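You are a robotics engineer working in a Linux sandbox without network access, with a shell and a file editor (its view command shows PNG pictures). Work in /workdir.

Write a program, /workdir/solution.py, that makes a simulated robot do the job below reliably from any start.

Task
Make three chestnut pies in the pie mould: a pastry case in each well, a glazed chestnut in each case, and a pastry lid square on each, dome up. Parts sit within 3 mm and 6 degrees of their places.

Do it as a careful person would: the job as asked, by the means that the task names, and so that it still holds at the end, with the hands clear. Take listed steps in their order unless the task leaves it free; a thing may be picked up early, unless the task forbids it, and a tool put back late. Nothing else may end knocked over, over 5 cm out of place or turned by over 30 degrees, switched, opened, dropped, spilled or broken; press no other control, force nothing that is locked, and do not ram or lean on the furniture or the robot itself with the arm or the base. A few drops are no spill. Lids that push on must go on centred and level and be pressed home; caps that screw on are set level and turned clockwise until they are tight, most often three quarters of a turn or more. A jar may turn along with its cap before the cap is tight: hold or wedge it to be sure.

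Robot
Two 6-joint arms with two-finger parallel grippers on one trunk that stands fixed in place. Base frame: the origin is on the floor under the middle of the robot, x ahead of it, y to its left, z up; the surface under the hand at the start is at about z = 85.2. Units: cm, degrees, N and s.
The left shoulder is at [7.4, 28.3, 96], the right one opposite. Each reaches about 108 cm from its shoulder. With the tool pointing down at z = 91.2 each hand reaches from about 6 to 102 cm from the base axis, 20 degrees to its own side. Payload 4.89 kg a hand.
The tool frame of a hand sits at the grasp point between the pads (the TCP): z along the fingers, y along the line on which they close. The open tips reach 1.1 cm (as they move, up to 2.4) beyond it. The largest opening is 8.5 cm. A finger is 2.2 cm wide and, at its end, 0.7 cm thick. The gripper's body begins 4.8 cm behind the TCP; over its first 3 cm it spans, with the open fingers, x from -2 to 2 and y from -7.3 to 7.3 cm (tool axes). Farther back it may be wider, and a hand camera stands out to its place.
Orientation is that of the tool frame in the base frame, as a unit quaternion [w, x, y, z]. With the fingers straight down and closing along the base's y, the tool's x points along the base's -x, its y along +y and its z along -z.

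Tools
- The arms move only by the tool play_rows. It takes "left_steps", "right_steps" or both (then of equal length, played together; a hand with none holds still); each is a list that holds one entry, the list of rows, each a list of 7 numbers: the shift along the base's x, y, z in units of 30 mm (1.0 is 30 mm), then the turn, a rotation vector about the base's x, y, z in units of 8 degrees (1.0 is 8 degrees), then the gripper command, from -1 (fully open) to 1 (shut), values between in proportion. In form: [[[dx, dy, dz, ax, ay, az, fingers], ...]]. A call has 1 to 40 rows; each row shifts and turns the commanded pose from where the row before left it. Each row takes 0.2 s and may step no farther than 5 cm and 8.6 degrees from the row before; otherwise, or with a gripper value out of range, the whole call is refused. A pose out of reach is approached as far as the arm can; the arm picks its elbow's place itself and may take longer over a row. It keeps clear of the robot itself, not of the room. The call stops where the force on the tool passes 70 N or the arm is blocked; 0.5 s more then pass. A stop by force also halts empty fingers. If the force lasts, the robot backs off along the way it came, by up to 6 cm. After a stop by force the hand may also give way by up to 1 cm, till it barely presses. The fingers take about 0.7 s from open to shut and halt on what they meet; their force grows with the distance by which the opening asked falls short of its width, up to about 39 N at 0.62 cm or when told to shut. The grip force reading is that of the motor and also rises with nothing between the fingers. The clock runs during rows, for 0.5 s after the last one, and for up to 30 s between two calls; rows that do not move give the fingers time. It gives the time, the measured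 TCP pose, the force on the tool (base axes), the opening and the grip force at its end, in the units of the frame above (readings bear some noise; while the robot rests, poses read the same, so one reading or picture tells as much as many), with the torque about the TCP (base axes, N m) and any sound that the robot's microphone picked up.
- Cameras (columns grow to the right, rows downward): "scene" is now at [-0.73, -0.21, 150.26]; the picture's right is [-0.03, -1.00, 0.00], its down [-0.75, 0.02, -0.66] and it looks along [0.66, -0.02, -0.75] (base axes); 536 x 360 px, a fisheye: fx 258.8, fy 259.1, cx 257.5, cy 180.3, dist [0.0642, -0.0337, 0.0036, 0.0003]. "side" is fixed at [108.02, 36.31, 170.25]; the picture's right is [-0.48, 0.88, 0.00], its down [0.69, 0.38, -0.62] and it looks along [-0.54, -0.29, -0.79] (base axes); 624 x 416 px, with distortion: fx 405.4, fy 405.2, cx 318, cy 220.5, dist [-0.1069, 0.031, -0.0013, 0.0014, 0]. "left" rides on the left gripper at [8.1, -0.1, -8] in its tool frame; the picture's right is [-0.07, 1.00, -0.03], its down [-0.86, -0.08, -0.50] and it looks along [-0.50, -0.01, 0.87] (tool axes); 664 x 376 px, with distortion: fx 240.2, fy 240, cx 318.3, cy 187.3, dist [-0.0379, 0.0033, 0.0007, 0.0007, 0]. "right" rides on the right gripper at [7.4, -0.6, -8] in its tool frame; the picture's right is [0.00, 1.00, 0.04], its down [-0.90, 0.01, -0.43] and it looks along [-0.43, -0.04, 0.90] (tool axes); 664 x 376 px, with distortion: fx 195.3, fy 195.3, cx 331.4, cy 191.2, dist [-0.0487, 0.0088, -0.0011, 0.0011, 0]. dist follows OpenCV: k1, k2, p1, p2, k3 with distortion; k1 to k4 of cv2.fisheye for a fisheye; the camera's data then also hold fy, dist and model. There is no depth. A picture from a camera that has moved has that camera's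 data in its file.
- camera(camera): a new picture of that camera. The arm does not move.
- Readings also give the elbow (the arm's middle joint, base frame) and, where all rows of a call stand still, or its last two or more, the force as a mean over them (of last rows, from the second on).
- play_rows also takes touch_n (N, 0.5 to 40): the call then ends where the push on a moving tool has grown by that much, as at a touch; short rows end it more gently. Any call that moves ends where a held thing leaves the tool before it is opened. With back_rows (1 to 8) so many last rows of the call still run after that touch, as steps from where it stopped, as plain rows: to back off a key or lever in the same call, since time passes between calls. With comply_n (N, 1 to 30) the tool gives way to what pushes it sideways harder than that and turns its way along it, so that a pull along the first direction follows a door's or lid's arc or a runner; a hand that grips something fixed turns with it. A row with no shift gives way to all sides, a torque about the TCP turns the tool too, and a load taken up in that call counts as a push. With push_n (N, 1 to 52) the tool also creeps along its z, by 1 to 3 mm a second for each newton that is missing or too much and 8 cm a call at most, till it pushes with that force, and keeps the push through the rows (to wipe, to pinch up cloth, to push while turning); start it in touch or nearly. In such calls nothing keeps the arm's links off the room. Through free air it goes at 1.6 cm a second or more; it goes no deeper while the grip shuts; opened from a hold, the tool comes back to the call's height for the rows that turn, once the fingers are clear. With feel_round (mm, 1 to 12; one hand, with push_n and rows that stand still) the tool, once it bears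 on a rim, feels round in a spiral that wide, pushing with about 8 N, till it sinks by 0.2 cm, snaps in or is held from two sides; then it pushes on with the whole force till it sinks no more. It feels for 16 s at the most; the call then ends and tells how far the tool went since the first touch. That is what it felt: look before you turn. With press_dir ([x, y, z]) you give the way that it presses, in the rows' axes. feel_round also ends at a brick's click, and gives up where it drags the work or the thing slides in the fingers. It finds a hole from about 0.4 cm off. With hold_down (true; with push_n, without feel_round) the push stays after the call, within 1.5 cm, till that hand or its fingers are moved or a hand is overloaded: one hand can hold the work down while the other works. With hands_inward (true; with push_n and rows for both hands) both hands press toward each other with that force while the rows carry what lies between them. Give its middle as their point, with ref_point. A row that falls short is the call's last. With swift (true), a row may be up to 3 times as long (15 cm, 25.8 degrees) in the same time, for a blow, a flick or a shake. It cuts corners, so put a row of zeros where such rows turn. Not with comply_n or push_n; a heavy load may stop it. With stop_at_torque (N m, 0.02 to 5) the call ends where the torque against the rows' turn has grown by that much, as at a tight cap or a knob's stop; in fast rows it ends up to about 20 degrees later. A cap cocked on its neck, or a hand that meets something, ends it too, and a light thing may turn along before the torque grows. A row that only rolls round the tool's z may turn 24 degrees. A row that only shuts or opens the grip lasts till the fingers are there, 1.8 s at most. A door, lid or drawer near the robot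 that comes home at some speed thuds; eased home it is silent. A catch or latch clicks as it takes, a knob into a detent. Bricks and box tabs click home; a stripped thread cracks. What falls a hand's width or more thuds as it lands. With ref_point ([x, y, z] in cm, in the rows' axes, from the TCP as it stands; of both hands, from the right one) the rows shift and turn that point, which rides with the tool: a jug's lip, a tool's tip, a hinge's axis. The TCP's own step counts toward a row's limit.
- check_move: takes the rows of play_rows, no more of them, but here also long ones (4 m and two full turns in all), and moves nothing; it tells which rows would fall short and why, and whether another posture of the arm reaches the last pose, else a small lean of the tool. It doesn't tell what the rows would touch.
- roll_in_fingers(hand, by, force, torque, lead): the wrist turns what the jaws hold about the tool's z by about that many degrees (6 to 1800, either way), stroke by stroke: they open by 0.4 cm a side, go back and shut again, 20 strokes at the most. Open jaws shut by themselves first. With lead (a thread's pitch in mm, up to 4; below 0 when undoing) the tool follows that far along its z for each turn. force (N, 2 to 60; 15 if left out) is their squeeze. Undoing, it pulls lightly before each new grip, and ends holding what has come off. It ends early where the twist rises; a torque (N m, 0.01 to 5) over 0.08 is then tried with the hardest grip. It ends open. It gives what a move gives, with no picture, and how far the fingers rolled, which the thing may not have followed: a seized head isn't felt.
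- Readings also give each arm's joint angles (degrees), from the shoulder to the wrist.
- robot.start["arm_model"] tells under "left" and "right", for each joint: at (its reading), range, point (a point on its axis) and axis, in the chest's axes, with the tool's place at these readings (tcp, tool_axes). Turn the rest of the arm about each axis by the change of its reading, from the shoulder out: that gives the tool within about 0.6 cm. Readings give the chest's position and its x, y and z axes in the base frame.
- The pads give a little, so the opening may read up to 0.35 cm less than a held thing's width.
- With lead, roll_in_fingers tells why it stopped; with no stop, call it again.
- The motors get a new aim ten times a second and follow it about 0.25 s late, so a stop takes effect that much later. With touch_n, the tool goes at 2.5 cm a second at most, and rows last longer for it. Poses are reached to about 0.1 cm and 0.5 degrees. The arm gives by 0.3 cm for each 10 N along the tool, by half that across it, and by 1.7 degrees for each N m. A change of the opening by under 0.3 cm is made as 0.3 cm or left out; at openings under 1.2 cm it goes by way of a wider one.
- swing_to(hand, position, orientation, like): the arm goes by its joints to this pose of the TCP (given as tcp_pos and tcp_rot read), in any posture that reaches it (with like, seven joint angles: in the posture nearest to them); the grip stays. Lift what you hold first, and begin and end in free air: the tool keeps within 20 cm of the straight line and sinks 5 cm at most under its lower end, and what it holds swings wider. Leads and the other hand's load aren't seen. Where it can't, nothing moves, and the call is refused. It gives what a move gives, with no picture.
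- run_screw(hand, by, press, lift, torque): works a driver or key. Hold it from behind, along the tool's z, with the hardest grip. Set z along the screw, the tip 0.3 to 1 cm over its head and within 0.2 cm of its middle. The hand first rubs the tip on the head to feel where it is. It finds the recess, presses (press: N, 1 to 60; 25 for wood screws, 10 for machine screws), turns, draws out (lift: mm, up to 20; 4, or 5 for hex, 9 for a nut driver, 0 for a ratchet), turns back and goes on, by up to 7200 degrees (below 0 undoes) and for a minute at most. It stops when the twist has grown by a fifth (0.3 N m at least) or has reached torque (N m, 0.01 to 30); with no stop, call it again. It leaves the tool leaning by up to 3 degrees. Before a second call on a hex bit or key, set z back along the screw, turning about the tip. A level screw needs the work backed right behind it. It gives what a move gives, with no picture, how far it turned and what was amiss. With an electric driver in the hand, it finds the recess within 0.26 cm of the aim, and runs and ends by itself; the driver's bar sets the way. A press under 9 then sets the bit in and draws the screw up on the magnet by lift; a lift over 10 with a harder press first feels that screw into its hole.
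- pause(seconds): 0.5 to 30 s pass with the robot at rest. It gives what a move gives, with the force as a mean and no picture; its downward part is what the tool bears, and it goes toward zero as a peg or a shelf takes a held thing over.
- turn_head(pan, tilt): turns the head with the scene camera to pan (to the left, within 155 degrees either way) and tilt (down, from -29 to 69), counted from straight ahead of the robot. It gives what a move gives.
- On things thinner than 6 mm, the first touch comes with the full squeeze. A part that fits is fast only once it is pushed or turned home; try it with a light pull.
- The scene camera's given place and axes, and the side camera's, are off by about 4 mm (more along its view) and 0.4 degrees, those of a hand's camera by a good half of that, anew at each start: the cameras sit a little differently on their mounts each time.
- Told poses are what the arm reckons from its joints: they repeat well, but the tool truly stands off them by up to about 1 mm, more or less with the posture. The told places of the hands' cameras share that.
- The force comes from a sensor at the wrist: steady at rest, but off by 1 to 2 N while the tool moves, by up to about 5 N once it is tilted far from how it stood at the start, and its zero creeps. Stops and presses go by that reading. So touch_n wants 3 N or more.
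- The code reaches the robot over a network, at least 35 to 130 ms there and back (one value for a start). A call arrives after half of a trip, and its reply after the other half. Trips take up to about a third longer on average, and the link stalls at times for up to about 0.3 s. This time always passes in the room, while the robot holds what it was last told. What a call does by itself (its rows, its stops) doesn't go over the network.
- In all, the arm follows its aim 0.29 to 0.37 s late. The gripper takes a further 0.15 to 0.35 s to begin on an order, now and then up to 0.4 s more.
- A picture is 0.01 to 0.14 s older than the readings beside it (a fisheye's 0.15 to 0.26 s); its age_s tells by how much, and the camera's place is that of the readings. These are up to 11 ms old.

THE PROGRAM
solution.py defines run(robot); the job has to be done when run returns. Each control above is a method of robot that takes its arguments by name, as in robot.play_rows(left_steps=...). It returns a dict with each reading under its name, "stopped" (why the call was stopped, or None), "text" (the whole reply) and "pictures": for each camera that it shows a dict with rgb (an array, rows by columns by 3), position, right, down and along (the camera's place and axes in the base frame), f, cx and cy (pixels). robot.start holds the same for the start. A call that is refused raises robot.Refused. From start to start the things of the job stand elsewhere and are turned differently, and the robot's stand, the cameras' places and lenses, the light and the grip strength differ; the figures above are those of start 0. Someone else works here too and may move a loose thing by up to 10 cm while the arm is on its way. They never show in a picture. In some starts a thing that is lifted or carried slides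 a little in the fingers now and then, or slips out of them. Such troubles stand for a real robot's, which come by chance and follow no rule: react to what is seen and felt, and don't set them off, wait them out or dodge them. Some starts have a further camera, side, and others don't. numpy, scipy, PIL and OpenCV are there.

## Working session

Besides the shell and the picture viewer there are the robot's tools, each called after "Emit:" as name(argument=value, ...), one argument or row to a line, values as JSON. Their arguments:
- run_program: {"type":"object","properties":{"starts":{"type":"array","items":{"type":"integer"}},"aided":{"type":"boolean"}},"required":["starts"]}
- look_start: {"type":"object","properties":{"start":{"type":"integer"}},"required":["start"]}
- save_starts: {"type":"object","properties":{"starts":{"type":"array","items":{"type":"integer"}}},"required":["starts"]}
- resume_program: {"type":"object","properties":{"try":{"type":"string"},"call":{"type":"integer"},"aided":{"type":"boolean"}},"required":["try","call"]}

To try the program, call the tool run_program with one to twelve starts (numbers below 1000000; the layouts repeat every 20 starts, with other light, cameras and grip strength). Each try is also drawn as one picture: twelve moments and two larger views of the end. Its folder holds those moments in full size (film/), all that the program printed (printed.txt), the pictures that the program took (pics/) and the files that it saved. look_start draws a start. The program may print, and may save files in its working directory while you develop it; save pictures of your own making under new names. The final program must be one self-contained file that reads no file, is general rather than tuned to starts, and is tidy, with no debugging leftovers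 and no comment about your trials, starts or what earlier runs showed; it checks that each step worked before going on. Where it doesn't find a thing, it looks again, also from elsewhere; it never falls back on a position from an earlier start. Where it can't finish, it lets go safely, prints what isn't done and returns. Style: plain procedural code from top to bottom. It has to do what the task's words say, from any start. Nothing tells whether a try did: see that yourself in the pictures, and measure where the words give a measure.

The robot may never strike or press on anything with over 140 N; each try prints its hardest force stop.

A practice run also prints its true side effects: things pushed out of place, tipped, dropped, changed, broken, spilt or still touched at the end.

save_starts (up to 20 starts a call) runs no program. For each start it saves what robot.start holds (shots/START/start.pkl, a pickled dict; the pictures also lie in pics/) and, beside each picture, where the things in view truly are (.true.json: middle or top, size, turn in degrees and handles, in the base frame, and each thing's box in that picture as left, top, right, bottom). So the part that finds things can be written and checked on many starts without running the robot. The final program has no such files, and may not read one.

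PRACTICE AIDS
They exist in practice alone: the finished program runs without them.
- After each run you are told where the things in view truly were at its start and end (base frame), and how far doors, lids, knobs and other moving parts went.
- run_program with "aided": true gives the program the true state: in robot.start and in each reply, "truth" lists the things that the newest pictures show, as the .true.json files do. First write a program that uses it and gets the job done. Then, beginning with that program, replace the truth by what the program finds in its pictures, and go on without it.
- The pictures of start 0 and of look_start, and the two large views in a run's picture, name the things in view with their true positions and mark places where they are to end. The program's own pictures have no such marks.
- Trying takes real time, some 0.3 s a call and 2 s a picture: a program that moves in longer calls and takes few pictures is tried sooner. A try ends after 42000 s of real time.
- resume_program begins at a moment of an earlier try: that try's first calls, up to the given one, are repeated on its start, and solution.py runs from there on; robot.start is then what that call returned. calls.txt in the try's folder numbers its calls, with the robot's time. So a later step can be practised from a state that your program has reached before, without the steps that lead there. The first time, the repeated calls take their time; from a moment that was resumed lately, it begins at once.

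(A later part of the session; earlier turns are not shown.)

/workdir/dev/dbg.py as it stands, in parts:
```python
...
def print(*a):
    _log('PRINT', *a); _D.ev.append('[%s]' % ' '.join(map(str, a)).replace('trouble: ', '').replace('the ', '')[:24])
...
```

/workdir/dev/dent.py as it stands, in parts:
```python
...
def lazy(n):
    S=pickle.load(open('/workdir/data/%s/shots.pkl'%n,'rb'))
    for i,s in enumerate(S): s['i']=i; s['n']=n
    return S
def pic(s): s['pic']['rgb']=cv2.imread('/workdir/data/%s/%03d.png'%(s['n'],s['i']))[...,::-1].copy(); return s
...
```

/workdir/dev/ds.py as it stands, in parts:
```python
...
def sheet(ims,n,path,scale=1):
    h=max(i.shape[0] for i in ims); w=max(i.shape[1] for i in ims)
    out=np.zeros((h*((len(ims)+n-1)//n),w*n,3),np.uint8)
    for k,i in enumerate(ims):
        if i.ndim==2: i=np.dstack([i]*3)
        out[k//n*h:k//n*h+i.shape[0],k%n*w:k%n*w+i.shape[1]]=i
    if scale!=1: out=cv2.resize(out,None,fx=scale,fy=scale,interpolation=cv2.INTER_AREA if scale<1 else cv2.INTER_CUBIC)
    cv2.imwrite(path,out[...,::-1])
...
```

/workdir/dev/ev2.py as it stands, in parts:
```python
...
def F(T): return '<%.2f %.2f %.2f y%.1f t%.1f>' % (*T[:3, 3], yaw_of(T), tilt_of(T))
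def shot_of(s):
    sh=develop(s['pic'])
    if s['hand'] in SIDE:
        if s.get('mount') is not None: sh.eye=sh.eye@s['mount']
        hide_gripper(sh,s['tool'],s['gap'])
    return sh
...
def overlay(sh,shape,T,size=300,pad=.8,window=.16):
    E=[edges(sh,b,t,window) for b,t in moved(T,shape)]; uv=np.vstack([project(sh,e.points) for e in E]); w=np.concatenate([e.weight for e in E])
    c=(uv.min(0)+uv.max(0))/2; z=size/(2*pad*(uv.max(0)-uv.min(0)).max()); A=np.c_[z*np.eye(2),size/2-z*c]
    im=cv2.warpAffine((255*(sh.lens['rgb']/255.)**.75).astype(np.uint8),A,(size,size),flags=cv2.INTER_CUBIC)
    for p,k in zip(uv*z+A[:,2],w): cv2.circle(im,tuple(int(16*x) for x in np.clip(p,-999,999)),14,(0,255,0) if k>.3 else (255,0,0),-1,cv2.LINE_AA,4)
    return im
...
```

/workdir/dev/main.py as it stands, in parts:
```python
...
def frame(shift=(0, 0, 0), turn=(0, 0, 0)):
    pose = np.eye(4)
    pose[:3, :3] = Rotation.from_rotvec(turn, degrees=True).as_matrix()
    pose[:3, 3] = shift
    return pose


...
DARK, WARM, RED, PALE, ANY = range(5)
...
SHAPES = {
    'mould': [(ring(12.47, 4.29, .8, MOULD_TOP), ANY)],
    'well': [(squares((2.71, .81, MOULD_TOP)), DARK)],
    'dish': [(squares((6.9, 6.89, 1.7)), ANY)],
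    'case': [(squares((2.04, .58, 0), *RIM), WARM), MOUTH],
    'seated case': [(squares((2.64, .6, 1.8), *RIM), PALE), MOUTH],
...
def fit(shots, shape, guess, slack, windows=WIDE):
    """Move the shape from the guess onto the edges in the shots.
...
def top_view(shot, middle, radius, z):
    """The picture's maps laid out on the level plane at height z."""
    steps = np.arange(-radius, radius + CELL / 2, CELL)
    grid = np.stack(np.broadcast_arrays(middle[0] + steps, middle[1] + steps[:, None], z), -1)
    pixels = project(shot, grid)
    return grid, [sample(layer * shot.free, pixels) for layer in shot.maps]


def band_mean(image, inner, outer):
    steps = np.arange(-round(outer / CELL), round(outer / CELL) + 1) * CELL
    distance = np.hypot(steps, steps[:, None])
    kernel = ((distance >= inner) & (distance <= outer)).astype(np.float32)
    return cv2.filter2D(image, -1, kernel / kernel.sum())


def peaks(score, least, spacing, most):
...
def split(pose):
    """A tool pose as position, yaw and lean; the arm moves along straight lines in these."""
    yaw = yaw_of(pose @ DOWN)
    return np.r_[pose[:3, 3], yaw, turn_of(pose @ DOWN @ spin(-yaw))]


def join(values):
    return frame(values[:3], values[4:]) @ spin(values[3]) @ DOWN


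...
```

Emit:
run_program(
  starts=[510,511,512,513,514,515,516,517,518,519],
)

```text
start 510: the program ran to its end; ended at 570 s after 319 calls; force stops 0; side effects: none; picture: runs/045_start510/film.png
truly, at the start (base frame, cm): pie mould middle [62.3, -10.8, 86.4], turned 63.0 degrees; pastry case middle [82.2, 24.1, 86.8], turned -62.0 degrees; glazed chestnut middle [48.8, -7.0, 86.9], turned -53.0 degrees; pastry lid middle [44.2, -25.6, 86.8], turned -19.0 degrees; pastry case middle [58.7, 9.4, 86.8], turned -37.0 degrees; glazed chestnut middle [45.4, -2.9, 86.9], turned 108.0 degrees; pastry lid middle [37.5, -21.3, 86.8], turned -30.0 degrees; pastry case middle [33.6, -13.3, 87.4], turned -112.0 degrees; glazed chestnut middle [42.5, -5.4, 86.9], turned -96.0 degrees; pastry lid middle [80.8, 4.9, 86.8], turned -115.0 degrees; shallow chestnut dish middle [46.5, -5.8, 86.2], turned 46.0 degrees; blue board middle [73.8, 12.7, 85.6], turned 46.0 degrees; green board middle [39.5, -20.6, 85.6], turned 42.0 degrees
truly, at the end (base frame, cm): pie mould middle [62.3, -10.8, 86.4], turned 63.0 degrees; pastry case middle [62.4, -10.9, 87.2], turned -117.0 degrees; glazed chestnut middle [58.6, -18.1, 87.2], turned -115.0 degrees; pastry lid middle [62.4, -10.8, 89.5], turned -27.0 degrees; pastry case middle [58.6, -18.1, 87.2], turned -27.0 degrees; glazed chestnut middle [66.0, -3.4, 87.2], turned 54.0 degrees; pastry lid middle [66.1, -3.5, 89.5], turned -27.0 degrees; pastry case middle [66.2, -3.5, 87.2], turned -117.0 degrees; glazed chestnut middle [62.3, -10.9, 87.2], turned -118.0 degrees; pastry lid middle [58.6, -18.1, 89.5], turned -117.0 degrees
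truly, parts that move: scale power button slides from 0 (shut) to 2 (open) mm: -0 at the start, -0 to -0 on the way, -0 at the end; scale tare button slides from 0 (shut) to 2 (open) mm: -0 at the start, -0 to -0 on the way, -0 at the end
M ca C F !pick ca ca ca / ch N N N ch N T T N N N ch N N / li li li /
BAD -- -- -- | -- -- -- | -- -- -- | 65 pics

start 511: the program ran to its end; ended at 482 s after 295 calls; force stops 0; side effects: none; picture: runs/045_start511/film.png
truly, at the start (base frame, cm): pie mould middle [60.7, 4.6, 85.2], turned -96.0 degrees; pastry case middle [61.9, -18.4, 86.1], turned 99.0 degrees; glazed chestnut middle [42.3, 4.3, 85.6], turned 124.0 degrees; pastry lid middle [43.0, -17.9, 85.6], turned -104.0 degrees; pastry case middle [42.5, 16.3, 85.5], turned -180.0 degrees; glazed chestnut middle [37.3, 5.9, 85.6], turned -42.0 degrees; pastry lid middle [53.8, -18.6, 85.6], turned 112.0 degrees; pastry case middle [62.6, 26.4, 86.1], turned -25.0 degrees; glazed chestnut middle [37.4, -0.5, 85.6], turned 165.0 degrees; pastry lid middle [46.1, 31.1, 85.6], turned 112.0 degrees; green board middle [51.8, -16.4, 84.4], turned 90.0 degrees; shallow chestnut dish middle [39.7, 3.5, 84.9], turned 72.0 degrees; blue board middle [53.2, 29.1, 84.4], turned 82.0 degrees; kitchen scale middle [59.7, 47.6, 85.2], turned 120.0 degrees; scale power button middle [65.8, 45.3, 85.8], slid to -0.0 (shut 0.0, open 0.2); scale tare button middle [60.3, 53.3, 85.8], slid to -0.0 (shut 0.0, open 0.2)
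truly, at the end (base frame, cm): pie mould middle [60.7, 4.6, 85.2], turned -96.0 degrees; pastry case middle [61.7, 12.8, 85.9], turned 174.0 degrees; glazed chestnut middle [61.6, 12.7, 85.9], turned 98.0 degrees; pastry lid middle [60.7, 4.6, 88.3], turned -96.0 degrees; pastry case middle [59.9, -3.5, 85.9], turned 174.0 degrees; glazed chestnut middle [59.9, -3.5, 85.9], turned -97.0 degrees; pastry lid middle [61.7, 12.7, 88.3], turned 174.0 degrees; pastry case middle [60.7, 4.6, 85.9], turned -6.0 degrees; glazed chestnut middle [60.7, 4.6, 85.9], turned -95.0 degrees; pastry lid middle [59.9, -3.6, 88.3], turned 84.0 degrees; scale tare button middle [60.3, 53.3, 85.8], slid to -0.0 (shut 0.0, open 0.2); kitchen scale middle [59.7, 47.6, 85.2], turned 120.0 degrees; egg wash bowl middle [63.3, 72.6, 86.4], turned 79.0 degrees; scale power button middle [65.8, 45.3, 85.8], slid to -0.0 (shut 0.0, open 0.2); blue board middle [53.2, 29.1, 84.4], turned 82.0 degrees
truly, parts that move: scale power button slides from 0 (shut) to 2 (open) mm: -0 at the start, -0 to -0 on the way, -0 at the end; scale tare button slides from 0 (shut) to 2 (open) mm: -0 at the start, -0 to -0 on the way, -0 at the end
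M ca C F ca ca / ch N N N ch D ch N ch / li !pick li li li /
BAD -- -- -- | -- -- -- | -- -- -- | 62 pics

start 512: the program ran to its end; ended at 468 s after 296 calls; force stops 0; side effects: none; picture: runs/045_start512/film.png
truly, at the start (base frame, cm): pie mould middle [54.9, 26.5, 85.3], turned 85.0 degrees; pastry case middle [41.6, 38.2, 85.7], turned -126.0 degrees; glazed chestnut middle [43.4, 22.1, 85.8], turned 28.0 degrees; pastry lid middle [37.0, 1.6, 85.7], turned 113.0 degrees; pastry case middle [47.8, 49.5, 86.3], turned -22.0 degrees; glazed chestnut middle [38.2, 23.2, 85.8], turned -132.0 degrees; pastry lid middle [55.7, 46.3, 85.7], turned -130.0 degrees; pastry case middle [44.9, 5.9, 86.3], turned 142.0 degrees; glazed chestnut middle [39.8, 18.5, 85.8], turned 97.0 degrees; pastry lid middle [54.0, 4.1, 85.7], turned -168.0 degrees; blue board middle [48.1, 48.4, 84.5], turned 85.0 degrees; green board middle [46.7, 4.7, 84.5], turned 95.0 degrees; scale power button middle [67.2, 64.0, 86.0], slid to -0.0 (shut 0.0, open 0.2); shallow chestnut dish middle [40.8, 21.3, 85.1], turned 79.0 degrees; kitchen scale middle [68.3, 70.5, 85.4], turned 41.0 degrees; scale tare button middle [74.0, 70.9, 86.0], slid to -0.0 (shut 0.0, open 0.2)
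truly, at the end (base frame, cm): pie mould middle [54.9, 26.5, 85.3], turned 85.0 degrees; pastry case middle [54.2, 18.4, 86.1], turned 174.0 degrees; glazed chestnut middle [54.1, 18.3, 86.1], turned 84.0 degrees; pastry lid middle [55.6, 34.5, 88.4], turned 174.0 degrees; pastry case middle [55.0, 26.4, 86.1], turned -95.0 degrees; glazed chestnut middle [55.6, 34.5, 86.1], turned -100.0 degrees; pastry lid middle [54.3, 18.4, 88.4], turned 174.0 degrees; pastry case middle [55.7, 34.5, 86.1], turned 175.0 degrees; glazed chestnut middle [55.0, 26.5, 86.1], turned 86.0 degrees; pastry lid middle [55.0, 26.4, 88.4], turned 174.0 degrees; blue board middle [48.1, 48.4, 84.5], turned 85.0 degrees; scale power button middle [67.2, 64.0, 86.0], slid to -0.0 (shut 0.0, open 0.2); kitchen scale middle [68.3, 70.5, 85.4], turned 41.0 degrees
truly, parts that move: scale power button slides from 0 (shut) to 2 (open) mm: -0 at the start, -0 to -0 on the way, -0 at the end; scale tare button slides from 0 (shut) to 2 (open) mm: -0 at the start, -0 to -0 on the way, -0 at the end
M ca C F ca ca / ch N N ch N ch N N / li li A li /
BAD -- -- -- | -- -- -- | -- -- -- | 60 pics

start 513: the program ran to its end; ended at 485 s after 305 calls; force stops 0; side effects: none; picture: runs/045_start513/film.png
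truly, at the start (base frame, cm): pie mould middle [65.4, -7.5, 86.6], turned -142.0 degrees; pastry case middle [36.0, -12.7, 87.6], turned 42.0 degrees; glazed chestnut middle [59.0, 5.2, 87.1], turned -149.0 degrees; pastry lid middle [82.8, 7.6, 87.0], turned 46.0 degrees; pastry case middle [82.4, 25.6, 87.0], turned 111.0 degrees; glazed chestnut middle [59.4, 11.7, 87.1], turned 140.0 degrees; pastry lid middle [42.9, -17.3, 87.0], turned 134.0 degrees; pastry case middle [74.7, 10.3, 87.6], turned 130.0 degrees; glazed chestnut middle [56.0, 8.1, 87.1], turned -126.0 degrees; pastry lid middle [48.9, -23.7, 87.0], turned 170.0 degrees; green board middle [41.8, -19.2, 85.8], turned 45.0 degrees; shallow chestnut dish middle [58.7, 7.7, 86.3], turned 46.0 degrees; small pan support middle [88.7, -24.9, 88.2], turned 29.0 degrees; blue board middle [75.5, 12.7, 85.8], turned 48.0 degrees; large pan support middle [86.7, -45.7, 88.2], turned 11.0 degrees
truly, at the end (base frame, cm): pie mould middle [65.4, -7.5, 86.6], turned -142.0 degrees; pastry case middle [71.9, -2.5, 87.4], turned 38.0 degrees; glazed chestnut middle [58.9, -12.5, 87.4], turned -141.0 degrees; pastry lid middle [58.9, -12.5, 89.7], turned 38.0 degrees; pastry case middle [59.0, -12.5, 87.4], turned 38.0 degrees; glazed chestnut middle [65.3, -7.6, 87.4], turned 33.0 degrees; pastry lid middle [71.9, -2.5, 89.7], turned 128.0 degrees; pastry case middle [65.5, -7.5, 87.4], turned 128.0 degrees; glazed chestnut middle [71.8, -2.5, 87.4], turned -146.0 degrees; pastry lid middle [65.5, -7.4, 89.7], turned 128.0 degrees
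truly, parts that move: scale power button slides from 0 (shut) to 2 (open) mm: -0 at the start, -0 to -0 on the way, -0 at the end; scale tare button slides from 0 (shut) to 2 (open) mm: -0 at the start, -0 to -0 on the way, -0 at the end
M ca C F ca !pick ca ca / ch D ch N ch N N ch N N / li li li /
BAD -- -- -- | -- -- -- | -- -- -- | 63 pics

start 514: the program ran to its end; ended at 510 s after 312 calls; force stops 0; side effects: none; picture: runs/045_start514/film.png
truly, at the start (base frame, cm): pie mould middle [71.7, 0.6, 85.2], turned 93.0 degrees; pastry case middle [74.3, -20.0, 86.1], turned -41.0 degrees; glazed chestnut middle [60.0, 4.7, 85.6], turned -105.0 degrees; pastry lid middle [58.7, -25.6, 85.6], turned -105.0 degrees; pastry case middle [56.2, 22.9, 86.1], turned -35.0 degrees; glazed chestnut middle [56.4, 6.7, 85.6], turned -40.0 degrees; pastry lid middle [66.4, -24.8, 85.6], turned 16.0 degrees; pastry case middle [63.0, 28.8, 86.1], turned 159.0 degrees; glazed chestnut middle [57.6, 1.4, 85.6], turned 8.0 degrees; pastry lid middle [46.5, 23.6, 85.6], turned -87.0 degrees; blue board middle [56.3, 27.0, 84.4], turned 99.0 degrees; shallow chestnut dish middle [57.1, 4.5, 84.9], turned 110.0 degrees; green board middle [67.3, -22.7, 84.4], turned 100.0 degrees; kitchen scale middle [68.7, 45.2, 85.2], turned 104.0 degrees; scale power button middle [74.0, 41.3, 85.8], slid to -0.0 (shut 0.0, open 0.2)
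truly, at the end (base frame, cm): pie mould middle [71.7, 0.6, 85.2], turned 93.0 degrees; pastry case middle [72.2, -7.5, 85.9], turned -88.0 degrees; glazed chestnut middle [71.7, 0.6, 85.9], turned -88.0 degrees; pastry lid middle [71.2, 8.8, 88.3], turned -87.0 degrees; pastry case middle [71.2, 8.8, 85.9], turned 3.0 degrees; glazed chestnut middle [71.2, 8.9, 85.9], turned -82.0 degrees; pastry lid middle [71.7, 0.6, 88.3], turned 3.0 degrees; pastry case middle [71.7, 0.6, 85.9], turned -177.0 degrees; glazed chestnut middle [72.1, -7.4, 85.9], turned -87.0 degrees; pastry lid middle [72.2, -7.5, 88.3], turned -177.0 degrees; kitchen scale middle [68.7, 45.2, 85.2], turned 104.0 degrees
truly, parts that move: scale power button slides from 0 (shut) to 2 (open) mm: -0 at the start, -0 to -0 on the way, -0 at the end; scale tare button slides from 0 (shut) to 2 (open) mm: -0 at the start, -0 to -0 on the way, -0 at the end
M ca C F ca ca C F / ch N ch N N ch N N / li A li li /
BAD -- -- -- | -- -- -- | -- -- -- | 64 pics

start 515: the program ran to its end; ended at 492 s after 309 calls; force stops 0; side effects: none; picture: runs/045_start515/film.png
truly, at the start (base frame, cm): pie mould middle [65.6, -13.9, 86.9], turned 46.0 degrees; pastry case middle [55.4, 15.7, 87.2], turned -119.0 degrees; glazed chestnut middle [50.4, -1.6, 87.3], turned 97.0 degrees; pastry lid middle [79.5, 0.1, 87.3], turned 137.0 degrees; pastry case middle [79.1, 26.5, 87.2], turned -121.0 degrees; glazed chestnut middle [47.7, 3.1, 87.3], turned 155.0 degrees; pastry lid middle [46.7, -25.3, 87.3], turned -81.0 degrees; pastry case middle [38.7, -21.6, 87.8], turned 33.0 degrees; glazed chestnut middle [46.1, -2.7, 87.3], turned 104.0 degrees; pastry lid middle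 [52.7, -31.5, 87.3], turned -112.0 degrees; green board middle [46.3, -26.8, 86.1], turned 47.0 degrees; large pan support middle [91.3, -44.4, 88.4], turned 60.0 degrees; small pan support middle [91.4, -22.7, 88.5], turned 41.0 degrees; shallow chestnut dish middle [48.5, 1.1, 86.6], turned 67.0 degrees; blue board middle [74.4, 6.0, 86.1], turned 57.0 degrees
truly, at the end (base frame, cm): pie mould middle [65.6, -13.9, 86.9], turned 46.0 degrees; pastry case middle [59.9, -19.8, 87.6], turned -134.0 degrees; glazed chestnut middle [60.0, -19.7, 87.6], turned 44.0 degrees; pastry lid middle [60.0, -19.8, 90.0], turned 135.0 degrees; pastry case middle [65.6, -14.0, 87.6], turned -134.0 degrees; glazed chestnut middle [71.4, -8.1, 87.6], turned -131.0 degrees; pastry lid middle [71.4, -8.1, 90.0], turned -44.0 degrees; pastry case middle [71.4, -8.0, 87.6], turned 46.0 degrees; glazed chestnut middle [65.6, -13.9, 87.6], turned 50.0 degrees; pastry lid middle [65.7, -13.9, 90.0], turned -135.0 degrees; green board middle [46.3, -26.8, 86.1], turned 47.0 degrees
truly, parts that move: scale tare button slides from 0 (shut) to 2 (open) mm: -0 at the start, -0 to -0 on the way, -0 at the end; scale power button slides from 0 (shut) to 2 (open) mm: -0 at the start, -0 to -0 on the way, -0 at the end
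M ca C F ca ca / ch N ch D T !pick ch N ch D ch N N / li li li /
BAD -- -- -- | -- -- -- | -- -- -- | 62 pics

start 516: the program ran to its end; ended at 448 s after 289 calls; force stops 0; side effects: none; picture: runs/045_start516/film.png
truly, at the start (base frame, cm): pie mould middle [66.9, -1.1, 87.0], turned -123.0 degrees; pastry case middle [74.6, 41.3, 87.3], turned 164.0 degrees; glazed chestnut middle [53.5, 9.3, 87.4], turned -128.0 degrees; pastry lid middle [40.0, -3.4, 87.4], turned -140.0 degrees; pastry case middle [65.5, 34.4, 87.9], turned -116.0 degrees; glazed chestnut middle [46.4, 15.2, 87.4], turned -35.0 degrees; pastry lid middle [44.3, -12.0, 87.4], turned 114.0 degrees; pastry case middle [51.6, -20.4, 87.9], turned 54.0 degrees; glazed chestnut middle [48.7, 8.9, 87.4], turned 150.0 degrees; pastry lid middle [70.5, 22.5, 87.4], turned 24.0 degrees; blue board middle [68.0, 29.8, 86.2], turned 32.0 degrees; shallow chestnut dish middle [49.3, 11.5, 86.7], turned 78.0 degrees; green board middle [45.2, -11.5, 86.2], turned 41.0 degrees
truly, at the end (base frame, cm): pie mould middle [66.9, -1.1, 87.0], turned -123.0 degrees; pastry case middle [62.4, -7.9, 87.7], turned 147.0 degrees; glazed chestnut middle [62.4, -8.0, 87.7], turned -138.0 degrees; pastry lid middle [71.5, 5.8, 90.1], turned -123.0 degrees; pastry case middle [67.0, -1.1, 87.7], turned -123.0 degrees; glazed chestnut middle [67.0, -1.2, 87.7], turned -126.0 degrees; pastry lid middle [67.1, -1.1, 90.1], turned 147.0 degrees; pastry case middle [71.4, 5.8, 87.7], turned 57.0 degrees; glazed chestnut middle [71.4, 5.7, 87.7], turned 59.0 degrees; pastry lid middle [62.4, -7.9, 90.1], turned -33.0 degrees
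truly, parts that move: scale power button slides from 0 (shut) to 2 (open) mm: -0 at the start, -0 to -0 on the way, -0 at the end; scale tare button slides from 0 (shut) to 2 (open) mm: -0 at the start, -0 to -0 on the way, -0 at the end
M ca C F ca ca / ch D ch D ch N ch ch N / li li li /
BAD -- -- -- | -- -- -- | -- -- -- | 60 pics

start 517: the program ran to its end; ended at 629 s after 397 calls; force stops 0; side effects: none; picture: runs/045_start517/film.png
truly, at the start (base frame, cm): pie mould middle [69.1, -10.9, 85.5], turned -132.0 degrees; pastry case middle [79.3, 23.1, 85.8], turned -53.0 degrees; glazed chestnut middle [52.8, -7.0, 85.9], turned 95.0 degrees; pastry lid middle [43.5, -14.9, 85.9], turned 129.0 degrees; pastry case middle [68.8, 6.2, 85.8], turned -50.0 degrees; glazed chestnut middle [51.3, 0.3, 85.9], turned 114.0 degrees; pastry lid middle [50.1, -22.2, 85.9], turned 43.0 degrees; pastry case middle [85.0, 1.1, 86.4], turned -11.0 degrees; glazed chestnut middle [48.4, -6.5, 85.9], turned -49.0 degrees; pastry lid middle [57.9, -26.9, 85.9], turned -47.0 degrees; shallow chestnut dish middle [51.7, -3.6, 85.2], turned 38.0 degrees; green board middle [51.4, -22.8, 84.7], turned 51.0 degrees; blue board middle [80.9, 7.5, 84.7], turned 44.0 degrees
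truly, at the end (base frame, cm): pie mould middle [69.1, -10.9, 85.5], turned -132.0 degrees; pastry case middle [69.2, -10.9, 86.2], turned -132.0 degrees; glazed chestnut middle [74.8, -4.9, 86.2], turned 50.0 degrees; pastry lid middle [63.7, -17.0, 88.6], turned 138.0 degrees; pastry case middle [63.7, -17.0, 86.2], turned -42.0 degrees; glazed chestnut middle [69.1, -10.9, 86.2], turned 55.0 degrees; pastry lid middle [74.7, -4.9, 88.6], turned 48.0 degrees; pastry case middle [74.7, -4.9, 86.2], turned -42.0 degrees; glazed chestnut middle [63.7, -17.0, 86.2], turned -135.0 degrees; pastry lid middle [69.2, -11.0, 88.6], turned -42.0 degrees
truly, parts that move: scale power button slides from 0 (shut) to 2 (open) mm: -0 at the start, -0 to -0 on the way, -0 at the end; scale tare button slides from 0 (shut) to 2 (open) mm: -0 at the start, -0 to -0 on the way, -0 at the end
M ca C F ca ca / ch D ch D T !pick ch D ch N ch D ch N N ch N / li !check !check !check li li S(t0) U(c1 l0 r0) li li /
BAD -- -- -- | -- -- -- | -- -- -- | 79 pics

start 518: the program ran to its end; ended at 820 s after 473 calls; force stops 0; side effects: none; picture: runs/045_start518/film.png
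truly, at the start (base frame, cm): pie mould middle [59.6, 30.1, 85.2], turned -101.0 degrees; pastry case middle [54.8, 53.7, 86.1], turned -26.0 degrees; glazed chestnut middle [43.9, 18.8, 85.6], turned 149.0 degrees; pastry lid middle [42.3, 4.0, 85.6], turned 25.0 degrees; pastry case middle [46.1, 40.7, 85.5], turned -2.0 degrees; glazed chestnut middle [43.1, 25.6, 85.6], turned -136.0 degrees; pastry lid middle [35.1, 59.1, 85.6], turned -132.0 degrees; pastry case middle [50.4, 3.9, 86.1], turned 102.0 degrees; glazed chestnut middle [39.9, 20.3, 85.6], turned -121.0 degrees; pastry lid middle [60.8, 2.4, 85.6], turned 166.0 degrees; green board middle [50.4, 3.9, 84.4], turned 79.0 degrees; blue board middle [44.1, 55.5, 84.4], turned 86.0 degrees; shallow chestnut dish middle [41.8, 22.1, 84.9], turned 69.0 degrees; kitchen scale middle [58.1, 72.3, 85.2], turned 140.0 degrees; scale tare button middle [56.7, 77.8, 85.8], slid to -0.0 (shut 0.0, open 0.2)
truly, at the end (base frame, cm): pie mould middle [59.6, 30.1, 85.2], turned -101.0 degrees; pastry case middle [59.7, 30.1, 85.9], turned -101.0 degrees; glazed chestnut middle [58.1, 22.2, 85.9], turned 72.0 degrees; pastry lid middle [58.0, 22.2, 88.3], turned 78.0 degrees; pastry case middle [58.0, 22.2, 85.9], turned -12.0 degrees; glazed chestnut middle [59.4, 30.1, 85.9], turned -108.0 degrees; pastry lid middle [59.6, 30.1, 88.3], turned 168.0 degrees; pastry case middle [61.3, 38.1, 85.9], turned 79.0 degrees; glazed chestnut middle [61.3, 38.2, 85.9], turned -113.0 degrees; pastry lid middle [61.3, 38.1, 88.3], turned 168.0 degrees; blue board middle [44.1, 55.5, 84.4], turned 86.0 degrees; kitchen scale middle [58.1, 72.3, 85.2], turned 140.0 degrees; scale power button middle [64.7, 72.3, 85.8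], slid to -0.0 (shut 0.0, open 0.2)
truly, parts that move: scale tare button slides from 0 (shut) to 2 (open) mm: -0 at the start, -0 to -0 on the way, -0 at the end; scale power button slides from 0 (shut) to 2 (open) mm: -0 at the start, -0 to -0 on the way, -0 at the end
M ca C F ca ca / ch ch D ch N ch D ch N N N / li li slip !check !check li slip !check !check li S(t170) U(c11 l60 r-90) slip li li C F li li li li li li li S(none) li li li li /
BAD -- -- -- | -- -- -- | -- -- -- | 109 pics

start 519: the program ran to its end; ended at 609 s after 335 calls; force stops 0; side effects: none; picture: runs/045_start519/film.png
truly, at the start (base frame, cm): pie mould middle [83.9, -8.9, 86.1], turned 76.0 degrees; pastry case middle [74.7, -36.3, 87.0], turned -159.0 degrees; glazed chestnut middle [74.2, -11.1, 86.5], turned -116.0 degrees; pastry lid middle [71.1, 12.3, 86.5], turned -87.0 degrees; pastry case middle [67.7, 4.3, 86.4], turned -169.0 degrees; glazed chestnut middle [68.1, -8.2, 86.5], turned -170.0 degrees; pastry lid middle [80.7, 12.1, 86.5], turned 12.0 degrees; pastry case middle [66.6, -35.8, 87.0], turned 23.0 degrees; glazed chestnut middle [67.1, -13.0, 86.5], turned -176.0 degrees; pastry lid middle [86.5, -36.6, 86.5], turned 139.0 degrees; shallow chestnut dish middle [69.5, -10.7, 85.8], turned 75.0 degrees; green board middle [76.0, -34.5, 85.3], turned 92.0 degrees; blue board middle [69.7, 14.4, 85.3], turned 88.0 degrees
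truly, at the end (base frame, cm): pie mould middle [83.9, -8.9, 86.1], turned 76.0 degrees; pastry case middle [85.9, -0.9, 86.8], turned 166.0 degrees; glazed chestnut middle [85.9, -0.9, 86.8], turned -104.0 degrees; pastry lid middle [84.1, -8.8, 89.2], turned -104.0 degrees; pastry case middle [82.0, -16.9, 86.8], turned 166.0 degrees; glazed chestnut middle [82.0, -16.7, 86.8], turned 74.0 degrees; pastry lid middle [85.9, -0.9, 89.2], turned -14.0 degrees; pastry case middle [84.0, -8.8, 86.8], turned -14.0 degrees; glazed chestnut middle [83.9, -8.8, 86.8], turned 76.0 degrees; pastry lid middle [82.0, -16.9, 89.2], turned 166.0 degrees
truly, parts that move: scale power button slides from 0 (shut) to 2 (open) mm: -0 at the start, -0 to -0 on the way, -0 at the end; scale tare button slides from 0 (shut) to 2 (open) mm: -0 at the start, -0 to -0 on the way, -0 at the end
M ca C F ca ca / ch N ch T [fingers met something on] ch D ch N ch T [fingers met something on] ch T [fingers met something on] ch D ch N N / li li li /
BAD -- -- -- | -- -- -- | -- -- -- | 68 pics
```

```bash
cd /workdir/dev; cat > chk.py <<'E'
import sys, numpy as np
# line: start mx my yaw, then x y for case, chestnut, lid three times
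for l in sys.stdin:
    v=list(map(float,l.split()))
    if not v: continue
    m=np.array(v[1:3]); P=np.array(v[4:]).reshape(9,2)-m
    def err(yaw):
        a=np.radians(yaw); W=np.outer((-8.2,0,8.2),(np.cos(a),np.sin(a)))
        return np.linalg.norm(P[:,None]-W,axis=2).min(1)
    e=min((err(v[3]+d) for d in np.linspace(-.5,.5,11)),key=lambda e:(e**2).sum()).reshape(3,3).T
    print(int(v[0]),*['%s %s'%(k,' '.join('%.2f'%x for x in r)) for k,r in zip(('case','nut','lid'),e)],'max %.2f'%e.max())
E
python3 chk.py <<'E'
510 62.3 -10.8 63 62.4 -10.9 58.6 -18.1 62.4 -10.8 58.6 -18.1 66.0 -3.4 66.1 -3.5 66.2 -3.5 62.3 -10.9 58.6 -18.1
511 60.7 4.6 -96 61.7 12.8 61.6 12.7 60.7 4.6 59.9 -3.5 59.9 -3.5 61.7 12.7 60.7 4.6 60.7 4.6 59.9 -3.6
512 54.9 26.5 85 54.2 18.4 54.1 18.3 55.6 34.5 55.0 26.4 55.6 34.5 54.3 18.4 55.7 34.5 55.0 26.5 55.0 26.4
513 65.4 -7.5 -142 71.9 -2.5 58.9 -12.5 58.9 -12.5 59.0 -12.5 65.3 -7.6 71.9 -2.5 65.5 -7.5 71.8 -2.5 65.5 -7.4
514 71.7 0.6 93 72.2 -7.5 71.7 0.6 71.2 8.8 71.2 8.8 71.2 8.9 71.7 0.6 71.7 0.6 72.1 -7.4 72.2 -7.5
515 65.6 -13.9 46 59.9 -19.8 60.0 -19.7 60.0 -19.8 65.6 -14.0 71.4 -8.1 71.4 -8.1 71.4 -8.0 65.6 -13.9 65.7 -13.9
516 66.9 -1.1 -123 62.4 -7.9 62.4 -8.0 71.5 5.8 67.0 -1.1 67.0 -1.2 67.1 -1.1 71.4 5.8 71.4 5.7 62.4 -7.9
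517 69.1 -10.9 -132 69.2 -10.9 74.8 -4.9 63.7 -17.0 63.7 -17.0 69.1 -10.9 74.7 -4.9 74.7 -4.9 63.7 -17.0 69.2 -11.0
518 59.6 30.1 -101 59.7 30.1 58.1 22.2 58.0 22.2 58.0 22.2 59.4 30.1 59.6 30.1 61.3 38.1 61.3 38.2 61.3 38.1
519 83.9 -8.9 76 85.9 -0.9 85.9 -0.9 84.1 -8.8 82.0 -16.9 82.0 -16.7 85.9 -0.9 84.0 -8.8 83.9 -8.8 82.0 -16.9
E
grep -n "slip\|left the tool\|SURVEY\|survey \|BRING  lid\|SET_UP\|plan_lift\|PRINT" ../runs/045_start518/log.txt | cut -c1-170 | head -50
```

```text
510 case 0.14 0.04 0.16 nut 0.04 0.11 0.10 lid 0.10 0.06 0.04 max 0.16
511 case 0.12 0.10 0.00 nut 0.05 0.10 0.00 lid 0.00 0.13 0.10 max 0.13
512 case 0.07 0.14 0.18 nut 0.08 0.17 0.10 lid 0.17 0.15 0.14 max 0.18
513 case 0.02 0.09 0.10 nut 0.02 0.14 0.09 lid 0.02 0.02 0.14 max 0.14
514 case 0.09 0.02 0.00 nut 0.00 0.12 0.20 lid 0.02 0.00 0.09 max 0.20
515 case 0.04 0.10 0.08 nut 0.14 0.10 0.00 lid 0.13 0.10 0.10 max 0.14
516 case 0.05 0.10 0.06 nut 0.06 0.14 0.05 lid 0.10 0.20 0.05 max 0.20
517 case 0.10 0.14 0.09 nut 0.18 0.00 0.14 lid 0.14 0.09 0.14 max 0.18
518 case 0.10 0.14 0.07 nut 0.19 0.20 0.09 lid 0.14 0.00 0.07 max 0.20
519 case 0.06 0.07 0.14 nut 0.06 0.17 0.10 lid 0.22 0.06 0.07 max 0.22
200:395 BRING  lid [(42 4 0.75), (60 2 0.75), (116 16 0.24), (116 20 0.26), (116 4 0.23), (90 -9 0.23)]
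218:434 BRING  lid [(42 4 0.75), (116 16 0.24), (116 20 0.26), (116 4 0.23), (90 -9 0.23)]
227:456    STOP stopped in row 8 (left hand): the held thing left the tool; the comman [-1.5, -0.3, -0.7] <49.12 14.36 92.13 y-43.5 t0.3> 5.24 0.1
242:473 BRING  lid [(116 16 0.24), (116 20 0.26), (116 4 0.23), (90 -9 0.23), (47 11 2.00)]
254:496    STOP stopped in row 11 (left hand): the held thing left the tool; the comma [-1.3, -0.6, 0.1] <57.82 27.48 92.13 y-17.1 t1.5> 5.24 0.1
269:511 BRING  lid [(116 16 0.24), (116 20 0.26), (116 4 0.23), (90 -9 0.23), (55 24 2.00)]
276:516 SURVEY  lid <50.74 25.19 86.07 y0.0 t0.0> [B, B, B, B, B, B, B]
282:532    survey [50.71 25.39 85.18] (t170)
283:532 SET_UPRIGHT  lid <50.87 25.42 86.06 y-99.7 t10.3> []
284:532    plan_lift lift(c11 <50.35 25.57 87.04 y-8.8 t20.6> q270 lean60 tilt-90 bite0.7)
287:570    STOP stopped in row 3 (left hand): the held thing left the tool; the comman [-0.8, 2.1, -1.4] <46.22 40.89 87.31 y43.3 t59.7> 5.29 1.4
289:582 BRING  lid [(116 16 0.24), (116 20 0.26), (116 4 0.23), (90 -9 0.23), (46 41 2.00)]
310:622 BRING  lid [(116 16 0.24), (116 20 0.26), (116 4 0.23), (90 -9 0.23)]
324:667 BRING  lid [(116 16 0.24), (116 20 0.26), (116 4 0.23)]
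329:684 BRING  lid [(116 16 0.24), (116 4 0.23)]
334:688 BRING  lid [(116 4 0.23)]
342:700 BRING  lid [(116 4 0.22), (116 20 0.27), (116 15 0.22), (90 -9 0.21)]
347:709 BRING  lid [(116 4 0.22), (116 20 0.27), (116 15 0.22)]
352:726 BRING  lid [(116 4 0.22), (116 15 0.22)]
357:730 BRING  lid [(116 4 0.22)]
364:734 SURVEY  lid <119.78 15.92 88.57 y0.0 t0.0> [B, B, B, B, B, B, B, B]
369:750    survey [119.78  15.92  88.57] (none)
370:750 BRING  lid [(58 22 1.00), (60 30 1.00), (61 38 1.00)]
376:758 BRING  lid [(60 30 1.00), (61 38 1.00)]
382:763 BRING  lid [(61 38 1.00)]
390:770 BRING  lid [(35 59 0.76), (23 17 0.20)]
```

View /workdir/runs/045_start518/film.png

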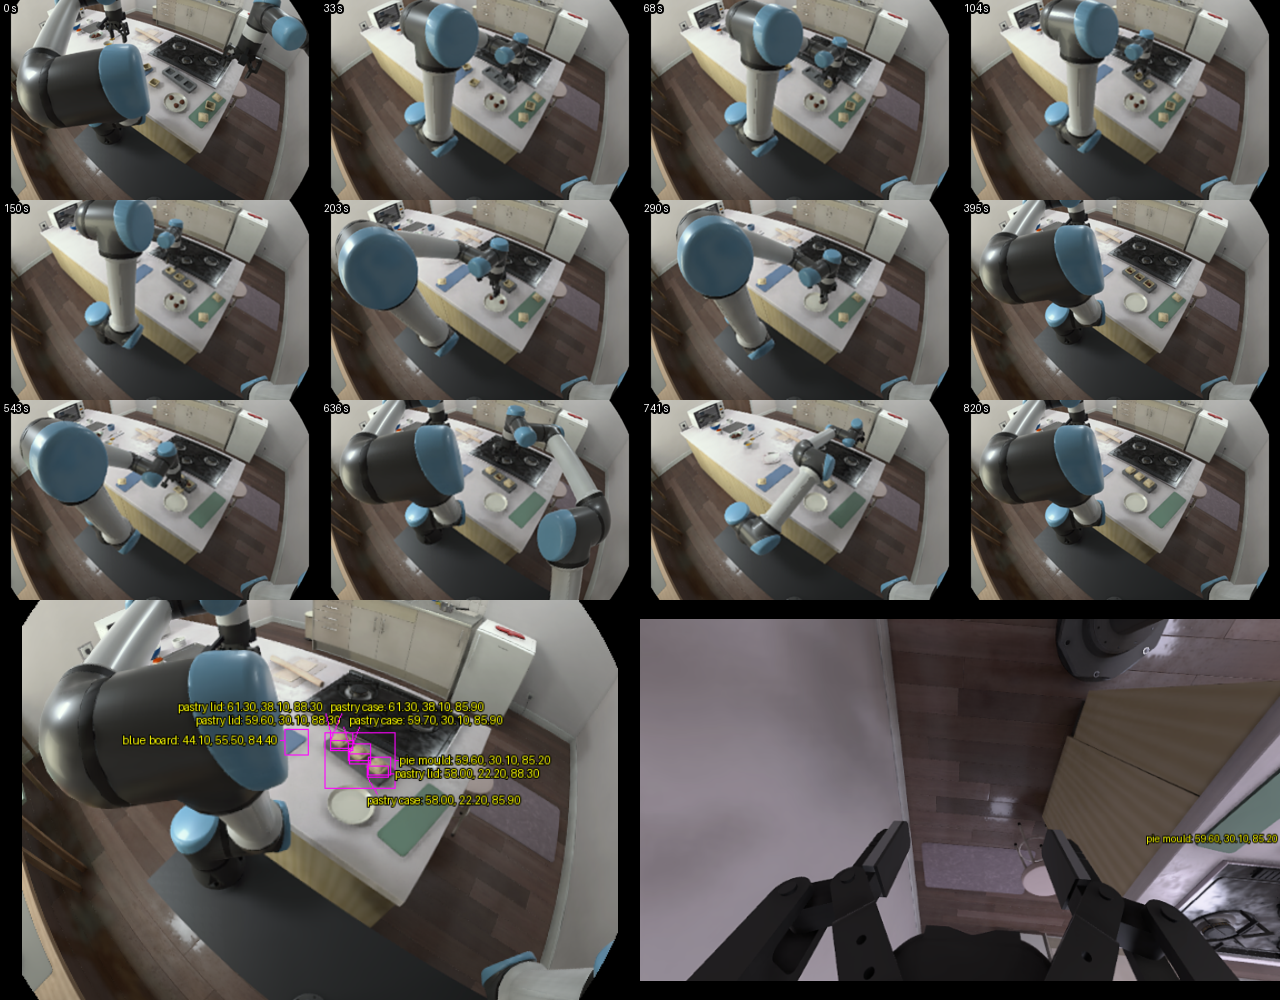

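```bash
cd /workdir/runs; grep -B4 -A1 "STOP" 045_start519/log.txt | cut -c1-210 | tail -32; echo; awk '/BRING  lid/{c++} c>=1 && c<=3' 045_start517/log.txt | cut -c1-190 | head -48
```

```text
25   pic 4 calibrate
29   pic 5 calibrate
43    STOP stopped in row 22 (right hand): the force on the tool changed by as mu [-0.1, 0.6, 1.7] <82.10 -16.92 88.84 y-13.3 t0.1> 6.85 0.1
43    calibrated <83.96 -8.90 84.91 y76.5 t0.0> [-0.17 -0.07  0.28]
--
47    spot_parts lid -> [<71.05 12.12 85.73 y2.7 t0.3> o0.99 i0.98 s1.00, <67.75 4.25 86.99 y11.2 t1.6> o0.99 i0.11 s1.00]
47 PICK  case way(right c0 <67.70 4.22 84.97 y11.1 t0.0> q0 lean0 w0) 
50   pic 7 pick
53    grip 6.60 6.63 0.1 [-0.1, -0.2, 0.2] <67.67 4.24 91.54 y10.9 t0.2> err [-0.03  0.02  0.03]
59    STOP stopped in row 1 (right hand): the held thing left the tool; the comma [-0.3, -0.6, -0.2] <67.69 4.23 88.92 y11.3 t0.3> 5.36 1.6
60    grip 5.25 5.36 0.7 [0.1, -0.5, -0.3] <67.69 4.24 88.91 y11.3 t0.3> err [-0.02  0.   -0.03]
--
229 PICK  chestnut way(right c2 <74.28 -11.11 85.35 y-117.4 t0.0> q90 lean0 w1) 
233   pic 28 pick
233    spot_dish  -> None
235    grip 3.60 3.6 0.0 [-0.2, 0.2, 0.1] <74.27 -11.08 91.51 y-27.5 t0.2> err [-0.01  0.03 -0.  ]
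240    STOP stopped in row 10 (right hand): the force on the tool changed by as mu [-0.3, -0.2, 0.8] <74.23 -11.07 88.90 y-27.1 t0.2> 3.6 0.0
240 PRINT trouble: the fingers met something on the way to a chestnut
--
327 PICK  chestnut way(right c18 <74.27 -11.11 85.36 y-117.1 t0.0> q135 lean5 w2) 
330   pic 37 pick
330    spot_dish  -> None
332    grip 3.60 3.6 0.1 [0.3, -0.4, -0.2] <74.08 -11.16 91.56 y17.8 t4.9> err [0.01 0.01 0.05]
337    STOP stopped in row 11 (right hand): the force on the tool changed by as mu [-0.8, -0.4, 0.6] <74.07 -11.14 88.83 y17.8 t5.1> 3.6 0.6
337 PRINT trouble: the fingers met something on the way to a chestnut
--
340 PICK  chestnut way(right c19 <74.30 -11.10 85.35 y-117.1 t0.0> q165 lean5 w2) 
344   pic 39 pick
344    spot_dish  -> None
347    grip 3.60 3.69 0.1 [-0.7, -0.2, 0.2] <74.14 -11.24 91.53 y48.1 t5.0> err [-0.01  0.02  0.02]
351    STOP stopped in row 10 (right hand): the force on the tool changed by as mu [-0.3, -0.9, 1.1] <74.13 -11.29 88.90 y48.1 t5.0> 3.69 0.1
351 PRINT trouble: the fingers met something on the way to a chestnut

418 BRING  lid [(50 -22 0.78), (43 -14 0.76), (58 -26 0.78)]
426   pic 50 bring
426    spot_parts lid -> [<50.05 -22.12 84.99 y43.0 t0.4> o0.99 i0.98 s1.00, <43.49 -14.85 84.94 y39.3 t0.4> o0.99 i0.95 s0.65, <57.83 -26.85 84.95 y43.1 t0.5> o0.98 i0.97 s1.00]
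426 PICK  lid way(left c1 <50.05 -22.12 84.99 y43.0 t0.0> q270 lean0 w0) 
428   pic 51 pick
431    grip 6.60 6.6 0.0 [-0.7, -0.8, 0.4] <50.03 -22.13 90.85 y-46.8 t0.2> err [-0.02 -0.01 -0.03]
437    STOP stopped in row 1 (left hand): the held thing left the tool; the comman [-0.6, -0.7, 0.6] <50.05 -22.14 87.10 y-47.4 t0.2> 5.64 0.0
440    grip 5.25 5.27 2.0 [-0.1, -0.9, 2.2] <50.05 -22.14 87.13 y-47.4 t0.2> err [ 0.   -0.02  0.07]
440    pick  -> True
440 PLACE  lid way(left c1 <50.05 -22.12 84.99 y43.0 t0.0> q270 lean0 w0)
447    grip 5.25 5.24 0.0 [-0.6, -1.0, 0.4] <74.67 -4.84 92.32 y-42.5 t0.1> err [ 0.   -0.01  0.03]
449    grip 4.95 4.93 0.0 [-0.9, -0.7, 0.7] <74.67 -4.84 92.32 y-41.9 t0.1> err [ 0.   -0.01  0.03]
449 PUT_BACK  lid
451    grip 4.95 4.93 0.1 [-1.0, -0.6, 0.6] <74.67 -4.84 92.32 y-41.9 t0.1> err [ 0.   -0.01  0.03]
453    grip 4.65 4.65 0.1 [-1.3, -0.2, 0.8] <74.67 -4.84 92.32 y-41.9 t0.1> err [ 0.   -0.01  0.03]
453    place  -> False
456   pic 52 inspect
456    track True <69.13 -10.92 84.27 y-132.1 t0.0> o0.88 i0.88 s0.86
456    inspect ('lid', 0) None 87.00 y-132.0 t6.9> o0.90 i0.35 s1.00 TRUE None
456    check  -> False
458   pic 53 inspect
458    track True <69.10 -10.94 84.32 y-132.1 t0.0> o0.92 i0.91 s1.00
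458    inspect ('lid', 1) None 86.96 y-132.0 t2.8> o0.98 i0.28 s1.00 TRUE None
458    check  -> False
459   pic 54 inspect
459    track True <69.13 -10.95 84.29 y-132.1 t0.0> o0.83 i0.90 s1.00
459    inspect ('lid', 2) None 87.46 y-109.7 t0.6> o0.15 i0.43 s1.00 TRUE None
459    check  -> False
459 BRING  lid [(43 -15 1.00), (58 -27 1.00), (50 -22 2.00)]
462   pic 55 bring
462    spot_parts lid -> [<53.25 -19.85 84.91 y43.3 t0.7> o0.98 i0.98 s1.00, <57.85 -26.87 84.95 y43.2 t0.5> o0.98 i0.96 s1.00, <43.51 -14.86 84.97 y39.2 t0.5> o1.00 i0.91 s0.60]
464   pic 56 strays
464    spot_parts lid -> [<43.49 -14.81 85.01 y39.3 t0.6> o0.99 i0.95 s1.00, <53.22 -19.80 84.91 y43.3 t0.8> o0.99 i0.85 s1.00, <57.84 -26.81 84.93 y43.4 t0.3> o0.97 i0.70 s1.00]
464    stray None
464 PICK  lid way(left c1 <53.25 -19.85 84.91 y43.3 t0.0> q270 lean0 w0) 
467   pic 57 pick
470    grip 6.60 6.63 0.1 [-0.7, 0.5, 0.8] <53.25 -19.89 90.90 y-46.9 t0.2> err [-0.   -0.04  0.02]
476    grip 5.25 5.27 1.6 [-0.6, -1.5, 2.2] <53.25 -19.88 87.09 y-46.9 t0.4> err [ 0.01 -0.04  0.05]
476    pick  -> True
476 PLACE  lid way(left c1 <53.25 -19.85 84.91 y43.3 t0.0> q270 lean0 w0)
482   pic 58 place
482    in_hand <-0.02 -0.01 -0.07 y-0.2 t0.2>  o0.65 i0.93 s0.67 5.27 1.3
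482    track True <69.11 -10.98 84.27 y-132.2 t0.0> o0.71 i0.86 s0.63
489    grip 6.60 6.67 0.1 [-1.3, -0.6, 0.8] <74.69 -4.90 89.75 y-42.1 t0.5> err [-0.01 -0.   -0.02]
491    place  -> True
493   pic 59 inspect
493    track True <69.09 -10.93 84.30 y-132.1 t0.0> o0.92 i0.87 s0.86
493    inspect ('lid', 0) <-0.05 0.09 3.30 y0.0 t0.0> 87.69 y-132.1 t0.3> o0.99 i0.93 s1.00 TRUE None
```

```bash
cd /workdir/dev; cat > t52.py <<'E'
from dent import *
S=lazy('045_start519'); ims=[]
for i in (27,36,38):
    s=pic(S[i]); sh=shot_of(s); c=s['mould'][2,3]; nut=frame((74.28,-11.11,85.35))
    grid, maps = top_view(sh, nut[:3, 3], 14, c + 1.7)
    score = band_mean(np.minimum(np.hypot(*np.gradient(maps[DARK])), .06), 6.7, 7.05)
    score[norm(grid[..., :2] - nut[:2, 3], axis=2) > 5.8] = 0
    for cell in peaks(score, 0, 1, 3):
        f = fit([sh], SHAPES['dish'], frame([*grid[cell][:2], c]), (1, 1, 0, 0, 0, 0), (.5, .4, .4))
        print(i,s['tag'],grid[cell][:2],round(score[cell],3),F(f.pose),round(f.outer,2),round(f.seen,2))
    ims.append(overlay(sh,SHAPES['dish'],frame((69.5,-10.7,c)),400,.6,.4))
sheet(ims,3,'/workdir/v/dish519.png')
E
python3 t52.py; grep -c "spot_dish  -> None" ../runs/04[2-5]*/log.txt ../runs/035*/log.txt | grep -v ":0"
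```

```text
27 bring [ 79.78 -12.36] 0.049 <79.76 -12.26 84.91 y-0.0 t0.0> 0.29 1.0
27 bring [ 79.03 -14.11] 0.045 <78.98 -13.94 84.91 y0.0 t0.0> 0.29 0.98
27 bring [79.53 -8.86] 0.045 <79.66 -8.82 84.91 y-0.0 t0.0> 0.3 1.0
36 bring [ 79.53 -12.36] 0.048 <79.56 -12.49 84.91 y-0.0 t0.0> 0.3 1.0
36 bring [ 79.03 -14.11] 0.046 <78.94 -13.99 84.91 y-0.0 t0.0> 0.3 0.98
36 bring [79.53 -8.86] 0.045 <79.64 -8.81 84.91 y0.0 t0.0> 0.29 1.0
38 bring [ 80.03 -11.86] 0.049 <80.02 -11.80 84.91 y-0.0 t0.0> 0.35 1.0
38 bring [ 79.03 -14.36] 0.046 <78.88 -14.32 84.91 y0.0 t0.0> 0.24 0.97
38 bring [79.78 -9.86] 0.045 <79.71 -9.70 84.91 y-0.0 t0.0> 0.35 1.0
../runs/043_start419/log.txt:1
../runs/045_start519/log.txt:4grep: ../runs/035*/log.txt: No such file or directory
```

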